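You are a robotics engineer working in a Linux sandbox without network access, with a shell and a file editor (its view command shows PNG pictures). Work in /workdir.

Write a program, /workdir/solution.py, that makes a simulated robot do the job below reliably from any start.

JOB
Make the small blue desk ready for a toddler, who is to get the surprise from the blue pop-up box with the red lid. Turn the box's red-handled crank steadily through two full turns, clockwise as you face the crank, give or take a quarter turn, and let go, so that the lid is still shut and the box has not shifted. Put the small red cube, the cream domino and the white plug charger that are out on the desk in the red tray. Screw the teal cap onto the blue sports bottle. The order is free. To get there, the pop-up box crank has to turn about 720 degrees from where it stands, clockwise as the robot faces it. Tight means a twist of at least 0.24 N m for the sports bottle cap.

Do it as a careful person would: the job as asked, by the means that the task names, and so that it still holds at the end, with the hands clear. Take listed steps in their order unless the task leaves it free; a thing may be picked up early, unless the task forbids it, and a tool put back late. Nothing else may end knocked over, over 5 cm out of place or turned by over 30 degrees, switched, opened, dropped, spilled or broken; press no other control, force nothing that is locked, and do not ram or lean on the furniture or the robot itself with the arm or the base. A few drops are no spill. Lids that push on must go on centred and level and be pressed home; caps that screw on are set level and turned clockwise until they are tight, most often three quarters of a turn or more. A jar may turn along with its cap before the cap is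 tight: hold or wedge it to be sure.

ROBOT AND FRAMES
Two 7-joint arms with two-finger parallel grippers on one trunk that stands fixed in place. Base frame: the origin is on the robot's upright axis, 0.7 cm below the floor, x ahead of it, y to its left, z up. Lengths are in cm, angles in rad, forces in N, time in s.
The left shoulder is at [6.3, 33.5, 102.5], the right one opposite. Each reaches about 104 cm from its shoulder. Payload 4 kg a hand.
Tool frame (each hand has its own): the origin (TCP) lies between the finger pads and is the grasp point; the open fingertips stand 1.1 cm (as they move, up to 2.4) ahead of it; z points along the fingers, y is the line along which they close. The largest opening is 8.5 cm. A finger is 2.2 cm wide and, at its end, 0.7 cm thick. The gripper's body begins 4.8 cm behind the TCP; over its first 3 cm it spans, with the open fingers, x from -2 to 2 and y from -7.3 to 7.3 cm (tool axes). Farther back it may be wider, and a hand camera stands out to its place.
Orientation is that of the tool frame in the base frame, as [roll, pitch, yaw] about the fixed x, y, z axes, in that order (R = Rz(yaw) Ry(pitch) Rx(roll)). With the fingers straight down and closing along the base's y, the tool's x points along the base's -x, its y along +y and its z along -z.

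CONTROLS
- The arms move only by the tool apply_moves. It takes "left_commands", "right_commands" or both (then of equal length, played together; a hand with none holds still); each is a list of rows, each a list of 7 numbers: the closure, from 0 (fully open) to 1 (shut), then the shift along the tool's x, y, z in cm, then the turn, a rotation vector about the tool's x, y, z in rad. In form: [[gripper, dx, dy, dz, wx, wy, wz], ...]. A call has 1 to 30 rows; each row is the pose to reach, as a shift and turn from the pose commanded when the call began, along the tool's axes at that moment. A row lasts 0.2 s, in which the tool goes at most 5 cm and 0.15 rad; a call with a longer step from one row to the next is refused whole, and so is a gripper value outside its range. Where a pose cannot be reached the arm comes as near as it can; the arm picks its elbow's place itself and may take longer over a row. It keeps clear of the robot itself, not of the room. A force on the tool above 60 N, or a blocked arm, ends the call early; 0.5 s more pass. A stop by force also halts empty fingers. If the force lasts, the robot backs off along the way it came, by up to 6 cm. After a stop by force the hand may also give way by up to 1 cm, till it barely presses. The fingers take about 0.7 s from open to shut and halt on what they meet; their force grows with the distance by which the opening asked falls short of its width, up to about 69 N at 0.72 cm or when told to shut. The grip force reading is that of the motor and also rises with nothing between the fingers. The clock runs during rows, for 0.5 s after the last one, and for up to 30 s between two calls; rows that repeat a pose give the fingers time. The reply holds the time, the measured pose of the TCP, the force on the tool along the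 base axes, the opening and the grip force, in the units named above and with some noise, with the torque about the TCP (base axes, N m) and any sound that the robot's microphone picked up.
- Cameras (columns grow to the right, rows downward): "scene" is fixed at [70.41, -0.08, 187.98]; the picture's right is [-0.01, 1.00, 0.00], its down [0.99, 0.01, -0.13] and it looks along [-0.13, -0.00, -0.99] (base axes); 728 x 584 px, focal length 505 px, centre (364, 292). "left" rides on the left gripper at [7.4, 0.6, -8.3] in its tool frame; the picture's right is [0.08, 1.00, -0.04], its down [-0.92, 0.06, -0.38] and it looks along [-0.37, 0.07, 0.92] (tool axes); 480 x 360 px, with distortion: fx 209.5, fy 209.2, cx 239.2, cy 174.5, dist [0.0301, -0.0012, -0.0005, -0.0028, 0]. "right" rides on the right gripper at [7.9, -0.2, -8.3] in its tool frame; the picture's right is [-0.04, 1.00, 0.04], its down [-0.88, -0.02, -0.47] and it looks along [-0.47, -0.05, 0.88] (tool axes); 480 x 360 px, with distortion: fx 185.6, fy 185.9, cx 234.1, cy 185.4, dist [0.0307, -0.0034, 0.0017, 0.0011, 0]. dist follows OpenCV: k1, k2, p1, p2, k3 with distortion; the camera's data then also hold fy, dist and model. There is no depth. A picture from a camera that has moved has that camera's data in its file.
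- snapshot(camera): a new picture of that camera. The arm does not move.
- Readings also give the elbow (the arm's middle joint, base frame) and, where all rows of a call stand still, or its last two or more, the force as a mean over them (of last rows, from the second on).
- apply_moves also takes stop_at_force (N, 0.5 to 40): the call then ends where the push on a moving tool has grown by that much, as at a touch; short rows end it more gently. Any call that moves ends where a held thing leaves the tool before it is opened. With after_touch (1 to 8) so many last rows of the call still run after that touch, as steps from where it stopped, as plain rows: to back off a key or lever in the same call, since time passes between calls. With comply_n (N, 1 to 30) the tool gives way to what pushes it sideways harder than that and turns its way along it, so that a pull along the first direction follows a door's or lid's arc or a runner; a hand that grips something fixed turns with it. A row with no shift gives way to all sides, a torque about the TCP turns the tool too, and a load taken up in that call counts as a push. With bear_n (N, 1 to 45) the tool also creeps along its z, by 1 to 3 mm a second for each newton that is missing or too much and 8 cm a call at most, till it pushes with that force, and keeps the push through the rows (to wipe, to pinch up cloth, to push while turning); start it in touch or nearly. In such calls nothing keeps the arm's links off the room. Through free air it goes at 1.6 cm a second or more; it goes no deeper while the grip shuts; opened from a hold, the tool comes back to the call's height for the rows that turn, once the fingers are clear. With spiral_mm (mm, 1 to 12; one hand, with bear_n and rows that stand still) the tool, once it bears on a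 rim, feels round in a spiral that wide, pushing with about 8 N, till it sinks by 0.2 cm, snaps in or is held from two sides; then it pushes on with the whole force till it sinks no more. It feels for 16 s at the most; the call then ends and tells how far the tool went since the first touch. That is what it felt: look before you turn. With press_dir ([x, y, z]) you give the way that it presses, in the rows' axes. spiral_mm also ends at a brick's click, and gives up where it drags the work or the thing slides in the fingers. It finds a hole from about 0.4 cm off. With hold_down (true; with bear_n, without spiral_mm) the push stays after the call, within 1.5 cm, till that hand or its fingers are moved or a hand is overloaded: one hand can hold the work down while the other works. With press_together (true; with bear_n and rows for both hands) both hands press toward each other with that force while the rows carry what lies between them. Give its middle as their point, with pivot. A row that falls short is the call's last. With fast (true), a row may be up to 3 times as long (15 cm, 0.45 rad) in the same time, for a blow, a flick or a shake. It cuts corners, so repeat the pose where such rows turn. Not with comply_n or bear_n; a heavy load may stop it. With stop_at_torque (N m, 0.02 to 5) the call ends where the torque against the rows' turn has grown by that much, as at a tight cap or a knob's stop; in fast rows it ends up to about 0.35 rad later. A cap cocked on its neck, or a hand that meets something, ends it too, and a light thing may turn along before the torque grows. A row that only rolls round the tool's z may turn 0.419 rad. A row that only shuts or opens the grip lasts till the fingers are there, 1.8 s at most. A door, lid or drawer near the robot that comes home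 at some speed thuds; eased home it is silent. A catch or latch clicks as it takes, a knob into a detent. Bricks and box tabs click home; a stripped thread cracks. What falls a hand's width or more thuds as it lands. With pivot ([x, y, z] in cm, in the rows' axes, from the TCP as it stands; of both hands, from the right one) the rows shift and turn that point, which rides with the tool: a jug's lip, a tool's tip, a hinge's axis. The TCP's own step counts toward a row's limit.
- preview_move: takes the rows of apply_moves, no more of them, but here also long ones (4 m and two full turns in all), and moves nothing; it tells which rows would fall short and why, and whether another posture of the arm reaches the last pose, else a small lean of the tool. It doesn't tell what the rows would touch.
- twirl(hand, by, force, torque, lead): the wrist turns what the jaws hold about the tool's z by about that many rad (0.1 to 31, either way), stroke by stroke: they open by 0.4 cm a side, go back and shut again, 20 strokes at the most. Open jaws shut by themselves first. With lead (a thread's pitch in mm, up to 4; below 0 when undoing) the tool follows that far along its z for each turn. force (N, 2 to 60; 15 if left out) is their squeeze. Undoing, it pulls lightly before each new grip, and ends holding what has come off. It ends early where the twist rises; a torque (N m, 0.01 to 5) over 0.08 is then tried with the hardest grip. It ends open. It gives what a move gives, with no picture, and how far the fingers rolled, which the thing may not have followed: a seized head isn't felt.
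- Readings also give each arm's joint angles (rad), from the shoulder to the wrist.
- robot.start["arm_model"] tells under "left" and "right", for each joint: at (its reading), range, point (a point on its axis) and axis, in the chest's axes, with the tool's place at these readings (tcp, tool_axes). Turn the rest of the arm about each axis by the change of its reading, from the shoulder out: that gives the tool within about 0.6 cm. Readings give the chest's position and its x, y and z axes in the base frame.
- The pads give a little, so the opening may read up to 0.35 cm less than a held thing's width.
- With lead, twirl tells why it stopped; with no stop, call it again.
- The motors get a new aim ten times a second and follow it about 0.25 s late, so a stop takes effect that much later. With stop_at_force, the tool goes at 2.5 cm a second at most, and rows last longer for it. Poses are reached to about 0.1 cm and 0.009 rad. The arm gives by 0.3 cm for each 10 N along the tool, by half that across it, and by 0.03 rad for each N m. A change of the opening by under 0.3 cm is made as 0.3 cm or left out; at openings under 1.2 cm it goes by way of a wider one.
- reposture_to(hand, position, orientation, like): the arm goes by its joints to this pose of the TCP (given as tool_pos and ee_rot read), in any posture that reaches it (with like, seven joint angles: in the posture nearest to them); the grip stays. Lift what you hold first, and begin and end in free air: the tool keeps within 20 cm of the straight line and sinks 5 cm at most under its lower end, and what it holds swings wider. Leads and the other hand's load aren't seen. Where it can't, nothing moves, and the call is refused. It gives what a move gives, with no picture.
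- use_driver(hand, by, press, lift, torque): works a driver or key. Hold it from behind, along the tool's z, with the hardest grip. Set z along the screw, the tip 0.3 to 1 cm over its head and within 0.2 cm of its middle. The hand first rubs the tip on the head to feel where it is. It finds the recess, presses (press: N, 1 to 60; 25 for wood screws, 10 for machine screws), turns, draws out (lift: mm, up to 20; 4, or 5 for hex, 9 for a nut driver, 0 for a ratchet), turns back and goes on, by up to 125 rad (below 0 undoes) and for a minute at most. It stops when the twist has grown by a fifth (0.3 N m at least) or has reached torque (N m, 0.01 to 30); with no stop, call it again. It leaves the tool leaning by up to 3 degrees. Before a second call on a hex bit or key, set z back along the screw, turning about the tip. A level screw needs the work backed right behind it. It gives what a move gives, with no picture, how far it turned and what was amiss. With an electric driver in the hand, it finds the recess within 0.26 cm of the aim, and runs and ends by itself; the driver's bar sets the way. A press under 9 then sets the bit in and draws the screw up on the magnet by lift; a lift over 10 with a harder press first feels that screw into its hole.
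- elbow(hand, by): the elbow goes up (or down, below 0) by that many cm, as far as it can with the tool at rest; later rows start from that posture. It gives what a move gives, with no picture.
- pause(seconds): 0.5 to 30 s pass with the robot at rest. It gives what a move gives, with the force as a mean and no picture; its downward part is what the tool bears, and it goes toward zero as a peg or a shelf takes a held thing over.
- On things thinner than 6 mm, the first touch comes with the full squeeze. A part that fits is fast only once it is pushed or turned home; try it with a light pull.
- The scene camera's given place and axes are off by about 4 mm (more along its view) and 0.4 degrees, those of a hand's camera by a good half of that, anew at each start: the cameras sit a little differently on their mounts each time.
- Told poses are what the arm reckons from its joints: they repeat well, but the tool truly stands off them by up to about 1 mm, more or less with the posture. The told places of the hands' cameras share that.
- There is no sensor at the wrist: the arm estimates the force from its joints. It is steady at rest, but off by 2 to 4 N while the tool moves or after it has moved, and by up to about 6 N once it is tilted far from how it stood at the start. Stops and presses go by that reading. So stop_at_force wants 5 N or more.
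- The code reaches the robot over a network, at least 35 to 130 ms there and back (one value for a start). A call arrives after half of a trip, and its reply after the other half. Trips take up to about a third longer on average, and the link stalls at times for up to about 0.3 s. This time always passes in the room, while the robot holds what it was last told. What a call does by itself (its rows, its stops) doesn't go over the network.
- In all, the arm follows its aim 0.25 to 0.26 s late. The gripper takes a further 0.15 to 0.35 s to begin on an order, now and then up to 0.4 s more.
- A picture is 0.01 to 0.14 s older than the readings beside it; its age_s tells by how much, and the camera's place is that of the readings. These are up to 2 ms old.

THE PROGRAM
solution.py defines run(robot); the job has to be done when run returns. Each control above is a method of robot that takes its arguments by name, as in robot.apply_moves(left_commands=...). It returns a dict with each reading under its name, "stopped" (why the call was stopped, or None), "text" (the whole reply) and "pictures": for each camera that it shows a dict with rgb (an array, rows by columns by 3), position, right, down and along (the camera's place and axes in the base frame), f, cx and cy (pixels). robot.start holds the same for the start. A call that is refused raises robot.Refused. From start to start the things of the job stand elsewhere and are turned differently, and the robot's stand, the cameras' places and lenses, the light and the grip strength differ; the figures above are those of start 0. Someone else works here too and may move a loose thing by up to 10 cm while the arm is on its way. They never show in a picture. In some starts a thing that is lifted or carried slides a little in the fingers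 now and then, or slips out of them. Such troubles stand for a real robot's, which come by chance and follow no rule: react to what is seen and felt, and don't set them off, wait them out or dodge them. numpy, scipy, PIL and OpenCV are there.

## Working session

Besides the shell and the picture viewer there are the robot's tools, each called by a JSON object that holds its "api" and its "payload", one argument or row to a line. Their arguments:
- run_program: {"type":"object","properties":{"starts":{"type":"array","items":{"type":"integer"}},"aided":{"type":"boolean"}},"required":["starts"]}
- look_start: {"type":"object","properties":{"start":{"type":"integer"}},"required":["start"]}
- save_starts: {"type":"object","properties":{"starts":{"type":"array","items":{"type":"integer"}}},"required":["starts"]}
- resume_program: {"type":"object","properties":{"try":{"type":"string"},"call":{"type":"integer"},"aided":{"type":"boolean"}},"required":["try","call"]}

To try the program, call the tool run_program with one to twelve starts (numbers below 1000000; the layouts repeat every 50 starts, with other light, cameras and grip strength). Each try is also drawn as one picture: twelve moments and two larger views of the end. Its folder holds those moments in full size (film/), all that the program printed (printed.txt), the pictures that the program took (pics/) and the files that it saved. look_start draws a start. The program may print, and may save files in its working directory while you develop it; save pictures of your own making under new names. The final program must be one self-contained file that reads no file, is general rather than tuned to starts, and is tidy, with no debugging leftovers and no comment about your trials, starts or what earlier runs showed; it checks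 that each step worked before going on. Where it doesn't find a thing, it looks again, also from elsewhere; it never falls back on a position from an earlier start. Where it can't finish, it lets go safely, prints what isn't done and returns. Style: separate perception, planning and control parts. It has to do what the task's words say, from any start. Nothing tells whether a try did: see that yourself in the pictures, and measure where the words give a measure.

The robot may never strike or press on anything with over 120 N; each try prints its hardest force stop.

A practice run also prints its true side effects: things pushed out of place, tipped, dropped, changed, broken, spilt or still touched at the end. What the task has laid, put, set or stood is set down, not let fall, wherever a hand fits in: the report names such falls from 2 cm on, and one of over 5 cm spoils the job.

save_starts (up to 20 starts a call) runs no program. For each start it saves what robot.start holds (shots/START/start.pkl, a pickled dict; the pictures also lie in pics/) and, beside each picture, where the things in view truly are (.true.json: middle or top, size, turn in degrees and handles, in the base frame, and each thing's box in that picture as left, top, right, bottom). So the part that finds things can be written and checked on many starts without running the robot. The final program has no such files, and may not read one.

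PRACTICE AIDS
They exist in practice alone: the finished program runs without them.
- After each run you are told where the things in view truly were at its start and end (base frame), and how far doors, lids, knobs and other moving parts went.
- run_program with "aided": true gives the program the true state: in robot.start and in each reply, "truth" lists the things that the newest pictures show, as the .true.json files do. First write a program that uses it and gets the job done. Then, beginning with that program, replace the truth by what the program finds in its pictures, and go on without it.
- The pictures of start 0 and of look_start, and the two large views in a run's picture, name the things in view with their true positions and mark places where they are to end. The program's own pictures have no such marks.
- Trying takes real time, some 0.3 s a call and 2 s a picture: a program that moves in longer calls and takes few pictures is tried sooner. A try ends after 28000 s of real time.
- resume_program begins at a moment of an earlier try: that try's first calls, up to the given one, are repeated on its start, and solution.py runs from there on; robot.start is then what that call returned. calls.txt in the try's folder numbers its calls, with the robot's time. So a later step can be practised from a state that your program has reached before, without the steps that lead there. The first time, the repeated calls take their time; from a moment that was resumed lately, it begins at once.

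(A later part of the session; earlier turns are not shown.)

```bash
cd /workdir && wc -l src/*.py && cat src/c_planning.py
```

```text
   447 src/a_geometry.py
   722 src/b_perception.py
   747 src/c_planning.py
   189 src/d_control.py
   695 src/e_job.py
  2800 total
# =============================================================================
# Planning: reach, clearance, grasps and paths
# =============================================================================

SIDES = {"left": 1.0, "right": -1.0}
UPPER_ARM, FOREARM, HAND_LENGTH = 42.1, 31.4, 31.0
NEAREST_WRIST, FARTHEST_WRIST = 26.5, 72.0
FULL_OPENING = 8.5
FINGER_HALF_WIDTH, FINGER_THICKNESS = 1.1, 0.75
LOOK_DISTANCE = 8.0
CARRY_HEIGHT = 3.2
THIN = 1.5
SIDE_GRIP_TILT = 80 * DEG
CAP_GRIP_TILTS = np.array([25, 35, 45, 52, 60]) * DEG
CAP_LIFT = 4.0
FIRST_TURN = 35 * DEG


def other_side(side):
    return "left" if side == "right" else "right"


def shoulder(side):
    return np.array([6.3, 33.5 * SIDES[side], 102.5])


def outward(side, point):
    return bearing(point - shoulder(side))


def wrist_of(pose):
    return pose.p - HAND_LENGTH * pose.axes[:, 2]


def tip_lead(opening):
    """How far the fingertips stand ahead of the TCP; they close along an arc."""
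    return np.sqrt(5.715 ** 2 - (opening / 2 - 0.5) ** 2) * 0.93 - 2.9


def lowest_tip(pose, opening):
    """The height of the lowest corner of the fingertips."""
    return pose.p[2] + pose.axes[2, 2] * tip_lead(opening) - FINGER_HALF_WIDTH * abs(pose.axes[2, 0])


@lru_cache(maxsize=None)
def _hand_balls(opening):
    tip, half = tip_lead(opening), opening / 2
    balls = []
    for side in (-1, 1):
        for back in np.linspace(0.3, 3.6, 6):
            r = 0.33 + 0.08 * back
            balls += [(x * (1.15 - r), side * (half + r), tip - back, r) for x in (-1, 0, 1)]
        links = [((half + 2.2, tip - 5.6), (5.6 + 0.1 * opening, tip - 10.6), 0.95),
                 ((half + 0.8, tip - 4.5), (1.3, -7.7), 0.8)]
        for start, end, r in links:
            balls += [(x * (2 - r), side * y, z, r)
                      for y, z in np.linspace(start, end, 5) for x in (-1, 1)]
        balls += [(7.7, side * 0.9, -9.6, 1.9)]
        balls += [(5.4, side * 2.2, z, 2.6) for z in (-13.5, -16.5)]
    balls += [(0, y, -6.8, 2.0) for y in (-1.8, 0, 1.8)]
    balls += [(0, 0, z, 4.0) for z in (-11, -13.5)]
    balls += [(x, y, -8.7, 1.2) for x, y in product((-3.4, 0, 3.4), repeat=2) if x or y]
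    balls += [(x, y, z, 1.9) for x, y, z in product((-2.9, 2.9), (-2.9, 2.9), (-11, -14))]
    balls += [(0, 0, z, 4.9) for z in np.linspace(-17, -HAND_LENGTH, 5)]
    balls = np.array(balls)
    return Balls(balls[:, :3], balls[:, 3])


def hand_balls(opening):
    """Fingers, gripper, camera and wrist in tool axes."""
    return _hand_balls(round(float(min(opening, FULL_OPENING)), 1))


def loaded_hand(opening, pose, solid):
    """The hand together with a solid that it has gripped at pose."""
    skin = pose.to_tool(solid.skin())
    return hand_balls(opening).joined(Balls(skin, np.zeros(len(skin))))


def elbow_up(side, wrist):
    """Azimuth, shoulder pitch and elbow bend that put the wrist there."""
    reach = wrist - shoulder(side)
    span = np.clip(np.linalg.norm(reach), UPPER_ARM - FOREARM + 1, UPPER_ARM + FOREARM - 0.01)
    lift = np.arccos((UPPER_ARM ** 2 + span ** 2 - FOREARM ** 2) / (2 * UPPER_ARM * span))
    bend = np.arccos((span ** 2 - UPPER_ARM ** 2 - FOREARM ** 2) / (2 * UPPER_ARM * FOREARM))
    return bearing(reach), np.arctan2(np.hypot(*reach[:2]), reach[2]) - lift, bend


def posture(side, pose):
    """Joint angles for a pose, with the elbow up and the wrist least twisted."""
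    azimuth, pitch, bend = elbow_up(side, wrist_of(pose))
    forearm = yaw_matrix(azimuth) @ turn_about((0, 1, 0), pitch + bend)
    m = forearm.T @ pose.axes @ yaw_matrix(np.pi)
    roll, spin = np.arctan2(m[1, 2], m[0, 2]), np.arctan2(m[2, 1], -m[2, 0])
    flex = np.arccos(np.clip(m[2, 2], -1, 1))
    if abs(roll) + abs(spin) > np.pi:
        roll, flex, spin = wrap(roll + np.pi), -flex, wrap(spin + np.pi)
    sign = SIDES[side]
    return np.array([-sign * azimuth, pitch, 0.0, bend, sign * roll, flex, sign * spin])


def strain(side, pose):
    """How awkward a pose is for an arm: about 0 if easy, infinite if out of reach."""
    wrist = wrist_of(pose)
    span = np.linalg.norm(wrist - shoulder(side))
    trunk = min(apart(wrist, shoulder(each)) for each in SIDES)
    if not NEAREST_WRIST <= span <= FARTHEST_WRIST or (trunk < 16 and wrist[2] < 120):
        return np.inf
    roll, flex, spin = np.abs(posture(side, pose)[4:])
    if flex > 1.95 or spin > 2.7:
        return np.inf
    return (max(0, span - 67) / 4 + max(0, 33 - span) / 5 + max(0, 24 - trunk) / 8
            + 3 * max(0, flex - 1.6) + max(0, spin - 1.6) + 0.1 * (roll + spin))


def elbow_of(side, pose):
    azimuth, pitch, _ = elbow_up(side, wrist_of(pose))
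    return shoulder(side) + UPPER_ARM * (heading(azimuth) * np.sin(pitch) + UP * np.cos(pitch))


def arm_balls(side, poses, hand):
    """Hand and forearm at these poses, in the base frame."""
    centres = []
    for pose in poses:
        centres += [pose.to_base(hand.centres), np.linspace(wrist_of(pose), elbow_of(side, pose), 7)]
    return Balls(np.vstack(centres), np.tile(np.r_[hand.radii, [5.5] * 7], len(poses)))


def clearances(side, poses, hand, obstacles):
    """The gap between the arm and the nearest obstacle at each pose."""
    arm = arm_balls(side, poses, hand)
    gaps = np.min([each.distance(arm.centres) for each in obstacles], axis=0) - arm.radii
    return gaps.reshape(len(poses), -1).min(axis=1)


def clearance(side, poses, hand, obstacles):
    return float(clearances(side, poses, hand, obstacles).min())


def by_cost(options):
    """Pairs of (cost, plan) in order, leaving out impossible ones."""
    return sorted((each for each in options if np.isfinite(each[0])), key=lambda each: each[0])


def cheapest_first(options):
    return [plan for _, plan in by_cost(options)]


def rest_pose(side, target):
    """A pose in front of the desk from which the hand's camera looks at target."""
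    place = np.array([38.0, 30.0 * SIDES[side] + 0.5 * target[1], 117.0])
    return Pose(place, hand_axes(0.7 * bearing(target - place), 52 * DEG))


def straight_wrist_pose(side):
    """A pose in front of the shoulder from which the wrist can bend either way."""
    return Pose(shoulder(side) + (44.0, 0.0, 21.0), hand_axes(0.0, 75 * DEG))


def ready_pose(side, pose, desk, obstacles):
    """A pose of the same attitude in free air on the arm's own side, where it can change its posture."""
    options = []
    for x, y, z in product((35, 45, 55, 62), (15, 25, 35, 45), (42, 50)):
        ready = Pose(np.array([x, y * SIDES[side] + 0.3 * desk.foot[1], desk.top[2] + z]), pose.axes)
        change = np.abs(posture(side, ready) - posture(side, pose)).max()
        gap = clearance(side, [ready], hand_balls(FULL_OPENING), obstacles)
        options.append((strain(side, ready) + change + 0.2 * max(0, 15 - gap), ready))
    return min(options, key=lambda each: each[0])[1]


def lookout_poses(world):
    """Poses over the desk from which to see behind the tall things."""
    depth, width, height = world.desk.size
    for along, across in product((-0.25, 0.05), (-0.3, 0.0, 0.3)):
        place = world.desk.to_base((along * depth, across * width, height + 37))
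        options = []
        for side, tilt in product(SIDES, (25 * DEG, 40 * DEG, 55 * DEG)):
            pose = Pose(place, hand_axes(outward(side, place), tilt))
            if clearance(side, [pose], hand_balls(FULL_OPENING), world.obstacles()) > 2:
                options.append((strain(side, pose) + tilt + apart(place, shoulder(side)) / 50, (side, pose)))
        yield from cheapest_first(options)[:1]


def halfway_round(side, start, goal):
    """A pose between two others whose wrist keeps well away from the shoulder."""
    axes = start.axes @ Rotation.from_rotvec(start.turn_to(goal) / 2).as_matrix()
    wrist = (wrist_of(start) + wrist_of(goal)) / 2
    wrist = wrist + heading(outward(side, wrist)) * max(0, 32 - apart(wrist, shoulder(side)))
    pose = Pose(wrist + HAND_LENGTH * axes[:, 2], axes)
    is_backward = abs(wrap(pose.azimuth - outward(side, pose.p))) > 2.2
    return pose.swung(pose.p, np.pi) if is_backward else pose


def within_reach(side, pose):
    """The pose, drawn in on the level as far as the arm needs."""
    wrist = wrist_of(pose)
    most = np.sqrt(max(FARTHEST_WRIST ** 2 - (wrist[2] - shoulder(side)[2]) ** 2, 0))
    return pose.shifted(heading(outward(side, wrist)) * min(0, most - apart(wrist, shoulder(side))))


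def candidate_ways(side, start, goal, desk, lift_cost):
    """Ways from start to goal, straight, by a detour or at a greater height; short and low ones first."""
    depth, width, height = desk.size
    halfway = halfway_round(side, start, goal)
    vias = [None, halfway.p, (start.p + goal.p) / 2]
    vias += [desk.to_base((u * depth, v * width, 0))
             for u, v in product((-0.5, -0.3, -0.1, 0.1, 0.25), np.linspace(-0.45, 0.45, 7))]
    low, high = sorted((start.p[2], goal.p[2]))
    levels = [None] + [z for z in high + np.array([0, 2, 4, 7, 12, 18, 26, 34]) if z < height + 56]
    options = []
    for via, level in product(vias, levels):
        way = [start, goal]
        if level is not None:
            way[1:1] = [within_reach(side, Pose(at_height(pose.p, level), pose.axes)) for pose in (start, goal)]
        if via is not None:
            way.insert(len(way) // 2, Pose(at_height(via, level or (low + high) / 2), halfway.axes))
        length = sum(np.linalg.norm(b.p - a.p) for a, b in zip(way, way[1:]))
        lift = (level or high) - high
        over_edge = 0 if via is None else max(0, desk.flat_distance(via) + 4)
        options.append((length + lift_cost * (lift + over_edge) + 2 * (via is not None), way))
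    return cheapest_first(options)


def routes(side, start, goal, hand, obstacles, desk, is_low):
    """Clear ways from start to goal as lists of poses; roomy ones come first, and low ones if asked."""
    margin, lift_cost = (1.2, 4.0) if is_low else (2.5, 0.0)
    at_ends = clearances(side, [start, goal], hand, obstacles)

    def keeps(gap, poses):
        from_ends = cdist([pose.p[:2] for pose in poses], [start.p[:2], goal.p[:2]])
        wanted = np.minimum((at_ends - 0.3 + 0.15 * from_ends).min(axis=1), gap)
        return (clearances(side, poses, hand, obstacles) > wanted).all()

    narrow = []
    for way in candidate_ways(side, start, goal, desk, lift_cost):
        poses = interpolate(way, 2.0, 0.12)
        spans = np.linalg.norm([wrist_of(pose) - shoulder(side) for pose in poses], axis=1)
        if spans.min() < NEAREST_WRIST - 1 or spans.max() > FARTHEST_WRIST + 0.7 or not keeps(0.5, poses[::5]):
            continue
        if keeps(margin, poses):
            yield way[1:]
        elif keeps(0.5, poses):
            narrow.append(way[1:])
    yield from narrow


def escape(side, pose, hand, obstacles):
    """The end of the freest short way out of a tight place; None if the hand is free already."""
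    if clearance(side, [pose], hand, obstacles) > 1.2:
        return None
    ends = [pose.shifted(-6 * pose.axes[:, 2]), pose.raised(6), backed_off(pose, 6)]
    return max(ends, key=lambda end: clearances(side, interpolate([pose, end], 1.0, 1.0), hand, obstacles).sum()
               - min(strain(side, end), 20))


# --- Small things into the tray ----------------------------------------------

class Grasp(NamedTuple):
    """Fingers that come askew meet the thing at an opening that exceeds its width by excess."""
    side: str
    pose: Pose
    above: Pose
    opening: float
    width: float
    skew: float = 0.0
    excess: float = 0.0


def pinch_pose(body, azimuth, tilt, lean, width, opening):
    """The pose at which the pads close on the middle of a small block."""
    height = body.size[2]
    gap = 0.12 if height < THIN else 0.3 * height
    tip_height = (gap * (1 - 1.5 * abs(lean)) * np.cos(tilt) ** 2 + FINGER_HALF_WIDTH * abs(np.sin(tilt))
                  + opening / 2 * abs(np.sin(lean)))
    rise = height / 2 - tip_height
    ahead = np.tan(tilt) * rise if rise >= 0 or tilt == 0 else np.clip(-rise / np.tan(tilt), -0.8, 0.8)
    axes = hand_axes(azimuth, tilt, lean)
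    tip = body.foot + UP * tip_height + heading(azimuth) * ahead
    return Pose(tip - axes[:, 2] * tip_lead(width), axes)


def item_grasps(world, item):
    """Clear grasps of a small thing with their costs.

    Where room is short the fingers may come askew; the thing then turns as they close.
    """
    obstacles = world.obstacles(item.name)
    tall = [each for each in obstacles if each.size[2] > 5]
    tilts = np.array([0, -7, 15, -15, 30, -30, 42, 54]) * DEG
    leans = np.array([0] if item.body.size[2] < THIN else [0, 7, -7, 14, -14, 21, -21]) * DEG
    skews = np.array([0, 16, -16, 30, -30]) * DEG
    options = []
    for skew, side, quarter, tilt, lean, spare in product(skews, SIDES, range(4), tilts, leans, (2.0, 1.1)):
        length, width = np.roll(item.body.size[:2], quarter)
        opening = width * np.cos(skew) + min(length, 3.5) * abs(np.sin(skew)) + spare
        jams = abs(np.tan(skew)) > 0.6 * length / width - 0.02
        misses = opening * abs(np.sin(lean)) > 0.62 * item.body.size[2]
        if jams or misses or opening > FULL_OPENING or (item.pins and quarter % 2):
            continue
        body = item.turned(skew).body
        pose = pinch_pose(body, body.yaw + quarter * np.pi / 2, tilt, lean, width, opening)
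        above = pose.shifted(-LOOK_DISTANCE * pose.axes[:, 2])
        effort = strain(side, pose)
        if np.isfinite(effort):
            effort = max(effort, strain(side, above), strain(side, pose.raised(4)))
        if not np.isfinite(effort):
            continue
        way = interpolate([above, pose, pose.raised(4)], 2.0, 1.0)
        gap = clearance(side, [above] + way, hand_balls(opening), obstacles)
        closing = hand_balls(width).joined(hand_balls((width + opening) / 2))
        if gap < 0.15 or clearance(side, [pose], closing, obstacles) < 0:
            continue
        sight = np.linspace(above.to_base(np.array([7.7, 0, -8.3])), body.top, 15)
        hidden = min(each.distance(sight).min() for each in tall) < 1.5
        cost = (effort + 1.2 * abs(tilt) + 0.5 * (tilt < 0) + 10 * abs(lean) + 7 * abs(skew) + 2 * hidden
                + 2.5 * max(0, 1.3 - gap) + (2 - spare) + 0.3 * max(0, width - length))
        options.append((cost, Grasp(side, pose, above, opening, width, skew, opening - spare - width)))
    return by_cost(options)


def freeing_shifts(world, item):
    """Clear straight ways on which a thing slides away from the tall things, each with the room at its end."""
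    obstacles, whole = world.obstacles(item.name), item.whole
    tall = [each for each in obstacles if each.size[2] > 5]

    def room(shift):
        return np.min([each.distance(circle(whole.middle + shift, 7)) for each in tall], axis=0).mean()

    for angle, far in product(np.arange(0, 360, 22.5) * DEG, (3.0, 6.0, 10.0)):
< truncated lines 337-465 >
...) + FINGER_HALF_WIDTH * np.sin(tilt)
        pose = backed_off(side_grip(cap.foot + UP * height, azimuth, tilt), 0.3)
        above = backed_off(pose, 3.5).raised(6.5)
        effort = max(strain(side, pose), strain(side, above))
        if not np.isfinite(effort):
            continue
        way = [above] + interpolate([above, pose], 1.5, 1.0)
        gap = clearance(side, way, hand, obstacles)
        spout_gap = min(clearance(side, way, hand, [cap.spout]),
                        clearance(side, [pose], hand_balls(cap.width), [cap.spout]))
        if gap > 0.5 and spout_gap > 0:
            cost = effort + max(0, 2 - gap) + 3 * max(0, 0.9 - spout_gap) + 2 * abs(tilt - 52 * DEG)
            options.append((cost, Grasp(side, pose, above, FULL_OPENING, cap.width)))
    return by_cost(options)


def neck_views(over):
    """Two poses from which the hand sees the neck past the cap that it holds over it."""
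    across, back = 4 * over.axes[:, 1], 6 + 9 * over.tilt
    return [backed_off(over, back).shifted(side * across).raised(0.5) for side in (-1, 1)]


def setting_way(over, bottle):
    """The poses through which the cap goes down onto the neck and makes its first turn."""
    return [over, over.raised(-3), over.raised(-3).swung(bottle.mouth, -FIRST_TURN)]


def capping_poses(side, grip, cap, bottle, obstacles):
    """Poses, with their costs, that hold the cap as gripped 1 cm over the mouth with room for a first turn."""
    options = []
    for swing in np.arange(-30, 71, 10) * DEG:
        turn = outward(side, bottle.mouth) + swing - grip.azimuth
        over = grip.swung(cap.foot, turn).shifted(bottle.mouth + UP - cap.foot)
        way = neck_views(over) + setting_way(over, bottle)
        effort = max(strain(side, pose) for pose in way)
        if np.isfinite(effort):
            gap = clearance(side, way, hand_balls(FULL_OPENING), obstacles)
            if gap > 0.8:
                options.append((effort + max(0, 2.5 - gap) + 0.2 * abs(swing - FIRST_TURN), over))
    return by_cost(options)


def helix(pose, radius, depth):
    """Poses that circle about pose while they sink by depth, a fifth of a cm a lap."""
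    return [pose.shifted(radius * heading(2 * np.pi * sunk / 0.2) - UP * sunk)
            for sunk in np.arange(0, depth, 0.2 / 8)] + [pose.raised(-depth)]


def stroke_azimuths(side, centre, obstacles):
    """The longest clockwise run of azimuths at which a side grip of centre is possible."""
    best, run = [], []
    for swing in np.arange(70, -51, -10) * DEG:
        azimuth = outward(side, centre) + swing
        way_in = [backed_off(side_grip(centre, azimuth), by) for by in (0, 8)]
        if (max(strain(side, pose) for pose in way_in) < 1.5
                and clearance(side, way_in, hand_balls(FULL_OPENING), obstacles) > 1.2):
            run = run + [azimuth]
            best = max(best, run, key=len)
        else:
            run = []
    return best


def bottle_holds(world, side, bottle):
    """Poses at which side holds the bottle, each with the other hand's strokes and a cost."""
    obstacles = world.obstacles("cap", "bottle")
    hand, seated = hand_balls(FULL_OPENING), world.cap.seated_on(bottle)
    options = []
    for swing, tilt, share in product(np.array([0, -12, 12, -24]) * DEG,
                                      (76 * DEG, 86 * DEG), (0.5, 0.6, 0.72)):
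        centre = bottle.foot + UP * share * bottle.height
        pose = side_grip(centre, outward(side, centre) + swing * SIDES[side], tilt)
        way = [backed_off(pose, by) for by in (0, 3, 6, 9)]
        effort = max(strain(side, way[0]), strain(side, way[-1]))
        if effort > 1.3:
            continue
        gap = clearance(side, way, hand, obstacles + [world.desk])
        if gap < 1.5:
            continue
        strokes = stroke_azimuths(other_side(side), seated.wall.middle,
                                  obstacles + [arm_balls(side, [pose], hand)])
        if len(strokes) >= 3:
            cost = effort + 0.5 * max(0, 3 - gap) + 0.4 * max(0, 5 - len(strokes))
            spare = max(0, len(strokes) - 5) // 2
            options.append((cost, (pose, strokes[spare:spare + 5])))
    return by_cost(options)


def bottle_tracks(world, goal=None):
    """Clear tracks over the desk from the bottle's place to goal, or to all free places, with their lengths."""
    radius = Bottle.BOOT_WIDTH * world.bottle.height / 2
    obstacles = world.obstacles("bottle", "cap") if world.is_capped else world.obstacles("bottle")

    def gaps(points):
        return np.min([each.distance(points + UP * 0.5) for each in obstacles], axis=0) - radius

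    grid = level_grid(world.desk.grown(-radius - 1.5), world.level, 3.5).reshape(-1, 3)
    ends = [world.bottle.foot] if goal is None else [world.bottle.foot, at_height(goal, world.level)]
    places = np.vstack(ends + [grid[gaps(grid) > 2]])
    lengths = cdist(places, places)
    first, second = np.nonzero(np.triu(lengths < 25))
    along = gaps(np.linspace(places[first], places[second], 14))
    is_clear = along.min(axis=0) > np.minimum(1.5, np.minimum(along[0], along[-1]) - 0.1)
    legs = np.zeros_like(lengths)
    legs[first, second] = is_clear * (lengths[first, second] + 2)
    totals, before = dijkstra(legs, directed=False, indices=0, return_predecessors=True)
    options = []
    for index in range(len(places)) if goal is None else [1]:
        track = [index]
        while before[track[0]] >= 0:
            track.insert(0, before[track[0]])
        options.append((totals[index], places[track]))
    return by_cost(options)


def bottle_carries(world, track):
    """Hands with the side grips that take the bottle by its top along a track, best first."""
    obstacles, hand = world.obstacles("bottle", "cap"), hand_balls(FULL_OPENING)
    top = world.cap.wall.middle if world.is_capped else world.bottle.mouth - UP
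    options = []
    for side, swing in product(SIDES, np.arange(-30, 31, 10) * DEG):
        poses = [side_grip(at_height(place, top[2]), outward(side, top) + swing) for place in track]
        way = [backed_off(poses[0], 9), *poses, backed_off(poses[-1], 9)]
        effort = max(strain(side, pose) for pose in way)
        if np.isfinite(effort) and clearance(side, interpolate(way, 3.0, 1.0), hand, obstacles) > 1.5:
            options.append((effort + 0.3 * abs(swing), (side, poses)))
    return cheapest_first(options)


class CappingPlan(NamedTuple):
    """Side takes the cap with grasp, brings it over the mouth and turns it; the other hand holds the bottle.

    The bottle is held first, unless the hand that holds it would be in the way of fetching the cap.
    """
    side: str
    place: np.ndarray
    hold: Pose
    strokes: list
    grasp: Optional[Grasp] = None
    over: Optional[Pose] = None
    is_cap_first: bool = False


def has_cap_route(world, plan):
    """Whether the gripped cap can be brought to the bottle past the arm that holds it."""
    hand = loaded_hand(plan.grasp.width, plan.grasp.pose, world.cap.solids()[0])
    obstacles = world.obstacles("cap") + [world.desk]
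    if not plan.is_cap_first:
        obstacles.append(arm_balls(other_side(plan.side), [plan.hold], hand_balls(FULL_OPENING)))
    start, goal = plan.grasp.pose.raised(CAP_LIFT), neck_views(plan.over)[0]
    return any(routes(plan.side, start, goal, hand, obstacles, world.desk, is_low=True))


def capping_plans(world, side, grasps):
    """Ways, with their costs, in which side caps the bottle where it stands; grasps is None for a cap that is set."""
    place, holds = world.bottle.foot, bottle_holds(world, other_side(side), world.bottle)[:4]
    if grasps is None or not holds:
        return [(cost, CappingPlan(side, place, *hold)) for cost, hold in holds]
    hand, obstacles, options = hand_balls(FULL_OPENING), world.obstacles("cap", "bottle"), []

    def is_clear(grasp, others):
        return clearance(side, [grasp.pose, grasp.above], hand, others) > 1.5

    grasps = [each for each in grasps if world.is_capped or is_clear(each[1], world.bottle.solids())]
    for (cost, (hold, strokes)), tilt in product(holds, CAP_GRIP_TILTS):
        way_in = [backed_off(hold, by) for by in (0, 3, 6, 9)]
        holder = arm_balls(other_side(side), way_in[::3], hand)
        passes_cap = world.is_capped or clearance(other_side(side), way_in, hand, world.cap.solids()) > 1.5
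        alike = [each for each in grasps if np.isclose(each[1].pose.tilt, tilt)]
        beside = list(islice((each for each in alike if passes_cap and is_clear(each[1], [holder])), 1))
        for more, grasp in beside if beside or world.is_capped else alike[:1]:
            for last, over in capping_poses(side, grasp.pose, world.cap, world.bottle, obstacles + [holder])[:1]:
                plan = CappingPlan(side, place, hold, strokes, grasp, over, is_cap_first=not beside)
                options.append((cost + more + last + 4 * plan.is_cap_first, plan))
    return list(islice((each for each in by_cost(options)[:6] if has_cap_route(world, each[1])), 2))


def plan_capping(world, is_engaged):
    """Plans for capping the bottle, best first; a bottle on which the cap lies loose stays where it is."""
    grasps = {side: None if is_engaged else cap_grasps(world, side) for side in SIDES}
    least = {side: 0 if is_engaged else min((cost for cost, _ in grasps[side]), default=np.inf) for side in SIDES}
    tracks = bottle_tracks(world)[:1 if world.is_capped and not is_engaged else None]
    options, best = [], np.inf
    for (length, track), side in product(tracks, SIDES):
        cost = 2 + length / 12 if length else 0
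        if cost + least[side] + 1.2 < best and len(options) < 12:
            moved = replace(world)
            moved.stand_bottle(world.bottle.standing_at(track[-1]))
            plans = [(cost + more, plan) for more, plan in capping_plans(moved, side, grasps[side])]
            if plans and (not length or bottle_carries(world, track)):
                options += plans
                best = min(total for total, _ in options)
    return cheapest_first(options)


# --- The crank ---------------------------------------------------------------

class Cranking(NamedTuple):
    """Shut fingertips that push the handle round from behind.

    The handle doesn't spin on its arm, so a grip on it would drag the box along.
    The fingers keep their attitude: slant is their angle to the shaft, and roll
    turns the plane of that slant about the shaft, away from upright.
    """
    side: str
    slant: float
    roll: float
    RUN_UP, PACE = 30 * DEG, 9 * DEG

    def pose(self, box, angle):
        """Where the hand is when its fingertips have pushed the crank to angle."""
        shaft = heading(box.yaw)
        rolled = turn_about(shaft, self.roll)
        up = rolled @ UP
        right = np.cross(shaft, up)
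        sin, cos = np.sin(self.slant), np.cos(self.slant)
        length = box.HANDLE_LENGTH * box.edge
        overlap = 0.75 * length
        # Seen along the shaft, the part of the fingers beside the handle is a rectangle.
        low = -tip_lead(0) * sin - FINGER_HALF_WIDTH * cos
        high = -tip_lead(0) * sin + FINGER_HALF_WIDTH * cos + overlap * sin / cos
        half = FINGER_THICKNESS
        corners = np.array([(half, low), (-half, low), (-half, high), (half, high), (half, low)])
        # In each quarter turn the handle rolls round one corner and slides along the next side.
        own = (angle - self.roll) % (2 * np.pi)
        quarter = min(int(own / (np.pi / 2)), 3)
        share = own / (np.pi / 2) - quarter
        normal = (quarter + min(1, 2 * share)) * np.pi / 2
        touch = corners[quarter] + max(0, 2 * share - 1) * (corners[quarter + 1] - corners[quarter])
        across = (box.THROW * box.edge * np.array([np.sin(own), np.cos(own)]) - touch
                  - box.HANDLE_RADIUS * box.edge * np.array([np.cos(normal), -np.sin(normal)]))
        depth = overlap - length / 2 - tip_lead(0) * cos - FINGER_HALF_WIDTH * sin
        return Pose(box.hub + shaft * depth + right * across[0] + up * across[1],
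                    rolled @ hand_axes(box.yaw, np.pi / 2 - self.slant))

    def run(self, start, goal):
        """The angles for the rows of one call; short of the goal it ends where the fingers don't hide the handle."""
        angles = start + self.PACE * np.arange(1, 31)
        if angles[-1] >= goal:
            return np.append(angles[angles < goal], goal)
        return angles[:np.flatnonzero(np.sin(angles - self.roll) < 0)[-1] + 1]

    def lap(self, box):
        return [self.pose(box, box.crank - self.RUN_UP + angle) for angle in np.linspace(0, 2 * np.pi, 9)]

    def entry(self, box):
        """The pose in front of the crank from which the fingers go in behind the handle."""
        return self.pose(box, box.crank - self.RUN_UP).shifted(-4.5 * heading(box.yaw))

    def lookout(self, box):
        """The pose in front of the crank from which the hand sees the handle wherever it stands."""
        return self.entry(replace(box, crank=self.roll + 110 * DEG)).shifted(-3.5 * heading(box.yaw))


def lid_press(box, azimuth, tilt, back):
    """The pose at which shut fingertips just touch the lid."""
    axes = hand_axes(azimuth, tilt)
    tip = box.lid_top + heading(box.yaw) * back + UP * FINGER_HALF_WIDTH * np.sin(tilt)
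    return Pose(tip - axes[:, 2] * tip_lead(0), axes)


def plan_cranking(world):
    """Ways to crank with one hand, each with the other's (azimuth, tilt, back) on the lid."""
    box, shut = world.box, hand_balls(0)
    obstacles = world.obstacles("box")
    options = []
    for side, slant, roll in product(SIDES, (30 * DEG, 38 * DEG), np.arange(-50, 51, 25) * DEG):
        cranking = Cranking(side, slant, roll)
        way = [cranking.lookout(box), cranking.entry(box)] + cranking.lap(box)
        effort = max(strain(side, pose) for pose in way)
        if not np.isfinite(effort):
            continue
        gap = clearance(side, way, shut, obstacles + [box.body, box.latch])
        if gap < 0.8 or clearance(side, way, shut, [world.desk]) < 0.4:
            continue
        swept, holder, presses = arm_balls(side, way, shut), other_side(side), []
        for swing, tilt, back in product(np.arange(-60, 61, 30) * DEG, np.arange(0, 46, 15) * DEG, (0, 2.5)):
            press = (outward(holder, box.lid_top) + swing, tilt, back)
            poses = [lid_press(box, *press).raised(z) for z in (0, 5)]
            more = max(strain(holder, pose) for pose in poses)
            if np.isfinite(more):
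                room = clearance(holder, poses, shut, obstacles + [swept])
                if room > 1.5:
                    presses.append((more + tilt + 0.1 * back + 0.4 * max(0, 6 - room), press))
        for more, press in sorted(presses)[:2]:
            cost = effort + more + 2 * slant + 0.5 * abs(roll) + max(0, 1.5 - gap)
            options.append((cost, (cranking, press)))
    return cheapest_first(options)
```

```bash
cd /workdir && cat /tmp/c1.py; cat dev/off.py; cat dev/mc.py; ls runs | tail -40; ls worlds | head -50
```

```text
exec(open('/workdir/dev/off.py').read())
for run in ('031_start33','031_start35','031_start32'):
    world=load_world(sorted(glob.glob(f'runs/{run}/world*.pkl'))[-1]); box,shut=world.box,hand_balls(0); obstacles=world.obstacles('box'); print(run,box)
    for side, slant, roll in product(SIDES, (30 * DEG, 38 * DEG,46*DEG), np.arange(-50, 51, 25) * DEG):
        c = Cranking(side, slant, roll); way = [c.lookout(box), c.entry(box)] + c.lap(box)
        st=[strain(side,p) for p in way]
        sp=[np.linalg.norm(wrist_of(p)-shoulder(side)) for p in way]; tr=[min(apart(wrist_of(p),shoulder(s)) for s in SIDES) for p in way]
        J=np.abs([posture(side,p)[4:] for p in way]).max(axis=0)
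        s=f'{side} {slant/DEG:.0f} {roll/DEG:.0f} strain {st[0]:.1f} {st[1]:.1f} {max(st[2:]):.1f} span {min(sp):.0f} trunk {min(tr):.0f} J {J} gap {clearance(side, way, shut, obstacles + [box.body, box.latch]):.1f} desk {clearance(side, way, shut, [world.desk]):.1f}'
        if np.isfinite(max(st)):
            swept, holder = arm_balls(side, way, shut), other_side(side); R=[]
            for swing, tilt, back in product(np.arange(-60, 61, 30) * DEG, np.arange(0, 46, 15) * DEG, (0, 2.5)):
                poses = [lid_press(box, outward(holder, box.lid_top) + swing, tilt, back).raised(z) for z in (0, 5)]
                if np.isfinite(max(strain(holder, pose) for pose in poses)): R.append((clearance(holder, poses, shut, obstacles),clearance(holder, poses, shut, [swept])))
            s+=' press %s'%(np.array(max(R,key=min)) if R else None)
        print('  ',s)
import sys,json,glob,time,os
exec('\n'.join(open('/workdir/src/'+f).read() for f in sorted(os.listdir('/workdir/src')) if f.endswith('.py')))
np.set_printoptions(precision=2,suppress=True,linewidth=200)
def pic(f):
    c=json.load(open(f[:-3]+'json')); c['rgb']=cv2.imread(f)[...,::-1]; return c
def tcap(t):
    y=t['yaw']*DEG
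    return Cap(at_height(np.array(t['centre'])-heading(y)*(t['size'][0]-t['size'][1])/2,t['foot_top_z'][0]),t['size'][1],y)
NAMES={'cube':'cube block','domino':'domino','charger':'plug charger'}
def f1(*a): return ' '.join('%.1f'%x for x in np.hstack(a))
def errors(w,T):
    o=[]
    L=T.get('pop-up box lid'); C=T.get('pop-up box crank')
    o.append('lev '+f1(w.level-T['domino tray']['foot_top_z'][0]))
    if L: o.append('lid '+f1(w.box.lid_top-L['centre']))
    if C: o.append('hdl '+f1(w.box.handle-C['handles'][0],(w.box.yaw-bearing(C['axis']))/DEG))
    t=T.get('sports bottle')
    if t: o.append('bot '+(f1(w.bottle.mouth-at_height(t['centre'],t['foot_top_z'][1])) if w.bottle else 'NONE'))
    t=T.get('sports bottle cap')
    if t: o.append('cap '+(f1((w.cap.foot-tcap(t).foot)[:2])+' %d'%(wrap(w.cap.yaw-tcap(t).yaw)/DEG) if w.cap else 'NONE'))
    t=T['domino tray']
    o.append('tray '+(f1((w.tray.outer.foot-t['centre'])[:2],w.tray.outer.size[0]-t['size'][0],wrap(2*(w.tray.outer.yaw-t['yaw']*DEG))/2/DEG) if w.tray else 'NONE'))
    for n,k in (('cube',4),('domino',2),('charger',1)):
        t=T.get(NAMES[n]); i=w.items.get(n)
        if t: o.append(n[:3]+' '+(f1((i.whole.foot-t['centre'])[:2],i.whole.size[2]-t['size'][2])+' %d'%(wrap(k*(i.body.yaw-t['yaw']*DEG))/k/DEG) if i else 'NONE'))
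    return '|'.join(o)
def draw(v,parts,sc=1,col=(0,255,255),im=None):
    if im is None: im=cv2.resize(v.rgb[...,::-1].astype(np.uint8),None,fx=sc,fy=sc,interpolation=cv2.INTER_CUBIC)
    for P in parts:
        h=cv2.convexHull((((v.project(P)+.5)*sc-.5)*8).astype(np.int32)); cv2.polylines(im,[h],True,col,1,cv2.LINE_AA,3)
    return im
import pickle
def unplain(x):
    if isinstance(x,tuple) and len(x)==3 and isinstance(x[0],str) and x[0]=='@': return globals()[x[1]](**{k:unplain(v) for k,v in x[2].items()})
    if isinstance(x,dict): return {k:unplain(v) for k,v in x.items()}
    if isinstance(x,list): return [unplain(v) for v in x]
    return x
def load_world(f): return unplain(pickle.load(open(f,'rb')))
def crop(v,parts,c,sc,half=150,mask=None):
    im=None if mask is None else cv2.resize(np.dstack([np.clip(v.shade(mask)*200,0,255)]*2+[v.mask(mask)*255]).astype(np.uint8),None,fx=sc,fy=sc)
    im=draw(v,parts,sc,im=im); p=(v.project(c)*sc).astype(int); im=cv2.copyMakeBorder(im,900,900,900,900,0); p=np.clip(p,-600,np.array(im.shape[1::-1])-1200)+900
    return im[p[1]-half:p[1]+half,p[0]-half:p[0]+half]
def grid_of(ims,n):
    ims=ims+[ims[0]*0]*(-len(ims)%n); return np.vstack([np.hstack(ims[i:i+n]) for i in range(0,len(ims),n)])
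exec(open('/workdir/dev/off.py').read())
from multiprocessing import Pool
F=sorted(glob.glob('worlds/*.pkl'))
def make(k):
    rng=np.random.default_rng(k); w=load_world(F[k%len(F)]); n=ITEM_NAMES[rng.choice(3,p=(.2,.25,.55))]
    w.items={n:w.items[n]}; it=w.items[n]; obs=[w.box.body,w.tray.outer]+w.clutter+w.bottle.solids()+w.cap.solids()
    while True:
        foot=w.box.body.to_base((rng.uniform(-4,16),rng.uniform(-13,17),0)); foot[2]=w.level
        s=Solid(foot,it.whole.size,rng.uniform(0,6.28))
        if min(o.flat_distance(s.skin()).min() for o in obs)>1.15 and w.desk.flat_distance(s.skin()).max()<-2 and w.box.body.flat_distance(s.skin()).min()<7: break
    w.items[n]=it.lying_as(s); return w,w.items[n]
def one(k):
    w,it=make(k); t=time.time(); G=item_grasps(w,it); g=useful_grasps(w,it,G,tray_spots(w,it,True)); how='tray'
    if not g: how='desk' if useful_grasps(w,it,G,desk_spots(w,it)) else 'NONE'
    if how=='NONE' and 'plan_pushes' in globals(): how='push' if plan_pushes(w,it) else 'NONE'
    return k,how,it.name,w.box.body.to_own(it.body.foot)[:2].round(1),round(w.box.body.flat_distance(it.whole.skin()).min(),1),round(w.tray.outer.flat_distance(it.whole.skin()).min(),1),round(wrap(it.body.yaw-w.box.yaw)/DEG),round(time.time()-t,1)
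if __name__=='__main__':
    R=Pool(2).map(one,range(int(sys.argv[1])))
    import collections; print(collections.Counter((r[1],r[2]) for r in R),max(r[-1] for r in R))
    for r in [r for r in R if r[1]=='NONE'][:25]: print(*r)
026_start106
027_start102
027_start103
027_start106
027_start108
027_start113
027_start114
027_start115
028_start110
028_start111
028_start112
028_start114
028_start115
028_start117
028_start118
028_start150
028_start166
029_start118
029_start151
029_start20
029_start21
029_start22
029_start23
029_start24
029_start25
029_start26
029_start27
030_start20
030_start21
030_start24
031_start28
031_start29
031_start30
031_start31
031_start32
031_start33
031_start34
031_start35
031_start36
031_start37
00.pkl
01.pkl
02.pkl
03.pkl
04.pkl
05.pkl
06.pkl
07.pkl
08.pkl
10.pkl
13.pkl
14.pkl
15.pkl
16.pkl
18.pkl
```

```bash
cd /workdir && sed -n 330,470p src/c_planning.py
```

```text
        shift = far * heading(world.box.yaw + angle)
        track = np.vstack([whole.skin() + shift * share for share in np.linspace(0.1, 1, 10)])
        if (room(shift) > room(0) + 0.4 and world.desk.flat_distance(track).max() < -2
                and min(each.distance(track).min() for each in obstacles) > 0.3):
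            yield shift, room(shift)


def plan_pushes(world, item):
    """A hand and the poses at both ends of a push with shut fingers that frees a hemmed-in thing, best first."""
    obstacles, whole, shut = world.obstacles(item.name), item.whole, hand_balls(0)
    attitudes = [hand_axes(world.box.yaw + swing * DEG, tilt * DEG) @ yaw_matrix(spin * DEG)
                 for swing, tilt, spin in product(range(-135, 136, 15), (0, 15, 30, 45, 56, 66), (0, -90, 90))]
    options = []
    for (shift, room), side, axes in product(freeing_shifts(world, item), SIDES, attitudes):
        along = shift / np.linalg.norm(shift)
        behind = np.abs(whole.to_own(whole.foot + along)) @ whole.size / 2 + 1.8
        tip = whole.foot - along * behind + UP * (0.25 + np.abs(axes[2, :2]) @ (FINGER_HALF_WIDTH, FINGER_THICKNESS))
        start = Pose(tip - axes[:, 2] * tip_lead(0), axes)
        end = start.shifted(shift + 0.9 * along)
        way = [start.raised(5), start, end, end.raised(5)]
        effort = max(strain(side, pose) for pose in way) if np.isfinite(strain(side, start)) else np.inf
        if np.isfinite(effort) and clearance(side, [start], shut, obstacles + [world.desk, whole]) > 0.15:
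            gap = clearance(side, way[:1] + interpolate(way, 2.5, 1.0), shut, obstacles)
            if gap > 0.15:
                cost = effort + 2 * axes[2, 2] + 2 * max(0, 1.3 - gap) - 0.8 * min(room, 8)
                options.append((cost, (side, start, end)))
    return cheapest_first(options)


def moved_with(pose, solid, target):
    """Where the hand is once the solid that it took at pose stands as target."""
    return pose.swung(solid.foot, target.yaw - solid.yaw).shifted(target.foot - solid.foot)


def tray_spots(world, item, is_last):
    """Free places on the tray's floor with their costs; the middle is kept for the last thing."""
    inner, whole = world.tray.inner, item.whole
    others = [each.whole for each in world.items.values() if each.name != item.name]
    options = []
    for along, across, turn in product(np.linspace(-0.36, 0.36, 17), (0, -0.15, 0.15), range(24)):
        foot = inner.to_base((along * inner.size[0], across * inner.size[1], 0))
        spot = Solid(foot, whole.size, inner.yaw + turn * 15 * DEG)
        skin = spot.skin()
        gap = min([-inner.flat_distance(skin).max() - 0.25]
                  + [each.flat_distance(skin).min() for each in others])
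        if gap < 0.25:
            continue
        free_middle = (np.sign(along) * inner.to_own(skin)[:, 0]).min() if along else -whole.size[0] / 2
        overhang = max(0, world.desk.flat_distance(foot) + 2)
        cost = 2 * max(0, 1.0 - gap) + abs(across) + overhang
        options.append((cost - (0.2 * gap if is_last else 0.5 * free_middle), spot))
    return by_cost(options)


def desk_spots(world, item):
    """Free places on the desk, nearer to the tray, where a thing can be gripped anew."""
    depth, width, height = world.desk.size
    obstacles = world.obstacles(item.name)
    options = []
    for u, v in product(np.linspace(-0.35, 0.2, 6), np.linspace(-0.4, 0.4, 13)):
        foot = world.desk.to_base((u * depth, v * width, height))
        gap = min(each.distance(foot + UP) for each in obstacles)
        if gap > 6 and apart(foot, item.body.foot) > 6:
            cost = max(apart(foot, shoulder(side)) for side in SIDES) / 5 - min(gap, 10) / 2
            options += [(cost, Solid(foot, item.whole.size, turn * np.pi / 4)) for turn in range(8)]
    return by_cost(options)


def release_opening(width):
    return width + 0.8


def set_down_poses(world, item, grasp, spots, count):
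    """Up to count clear poses that set the gripped item on one of the spots, with their costs."""
    obstacles = world.obstacles(item.name)
    hand = hand_balls(release_opening(grasp.width))
    options = []
    for cost, spot in spots:
        if len(options) >= count and cost > options[count - 1][0]:
            break
        pose = moved_with(grasp.pose, item.whole, spot)
        effort = max(strain(grasp.side, pose), strain(grasp.side, pose.raised(5)))
        if np.isfinite(effort):
            gap = clearance(grasp.side, [pose.raised(z) for z in (0, 2.5, 5)], hand, obstacles)
            if gap > 0.15:
                options.append((cost + effort + 2.5 * max(0, 0.9 - gap), (pose, spot)))
                options.sort(key=lambda each: each[0])
    return options[:count]


def carry_height(world, item, grasp, goal):
    """How high over the desk the gripped item has to go on its way to goal; infinite if there is no way."""
    hand = loaded_hand(grasp.width, grasp.pose, item.whole)
    ways = routes(grasp.side, grasp.pose.raised(CARRY_HEIGHT), goal.raised(CARRY_HEIGHT), hand,
                  world.obstacles(item.name) + [world.desk], world.desk, is_low=True)
    return next((max(pose.p[2] for pose in way) - grasp.pose.p[2] for way in ways), np.inf)


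def useful_grasps(world, item, grasps, spots):
    """Those grasps of the item after which it can be carried to one of the spots, best first."""
    options = []
    for cost, grasp in grasps[:60]:
        if len(options) < 8:
            options += [(cost + more, (grasp, pose))
                        for more, (pose, _) in set_down_poses(world, item.turned(grasp.skew), grasp, spots, 1)]
    carried = ((cost + 0.1 * carry_height(world, item.turned(grasp.skew), grasp, pose), grasp)
               for cost, (grasp, pose) in by_cost(options))
    return cheapest_first(islice((each for each in carried if np.isfinite(each[0])), 3))


# --- The cap and the bottle --------------------------------------------------

def side_grip(centre, azimuth, tilt=SIDE_GRIP_TILT):
    return Pose(centre, hand_axes(azimuth, tilt))


def backed_off(pose, by):
    """The pose drawn back on the level, against the way that the fingers point."""
    return pose.shifted(-by * heading(pose.azimuth))


def cap_grasps(world, side):
    """Grasps of the cap's wall that keep the fingers off its spout, with their costs."""
    cap, hand = world.cap, hand_balls(FULL_OPENING)
    obstacles = world.obstacles("cap", "bottle")
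    options = []
    for swing, tilt in product(np.arange(-100, 101, 10) * DEG, CAP_GRIP_TILTS):
        azimuth = outward(side, cap.foot) + swing
        height = 0.35 + tip_lead(cap.width) * np.cos(tilt) + FINGER_HALF_WIDTH * np.sin(tilt)
        pose = backed_off(side_grip(cap.foot + UP * height, azimuth, tilt), 0.3)
        above = backed_off(pose, 3.5).raised(6.5)
        effort = max(strain(side, pose), strain(side, above))
        if not np.isfinite(effort):
            continue
        way = [above] + interpolate([above, pose], 1.5, 1.0)
        gap = clearance(side, way, hand, obstacles)
        spout_gap = min(clearance(side, way, hand, [cap.spout]),
                        clearance(side, [pose], hand_balls(cap.width), [cap.spout]))
        if gap > 0.5 and spout_gap > 0:
            cost = effort + max(0, 2 - gap) + 3 * max(0, 0.9 - spout_gap) + 2 * abs(tilt - 52 * DEG)
            options.append((cost, Grasp(side, pose, above, FULL_OPENING, cap.width)))
```

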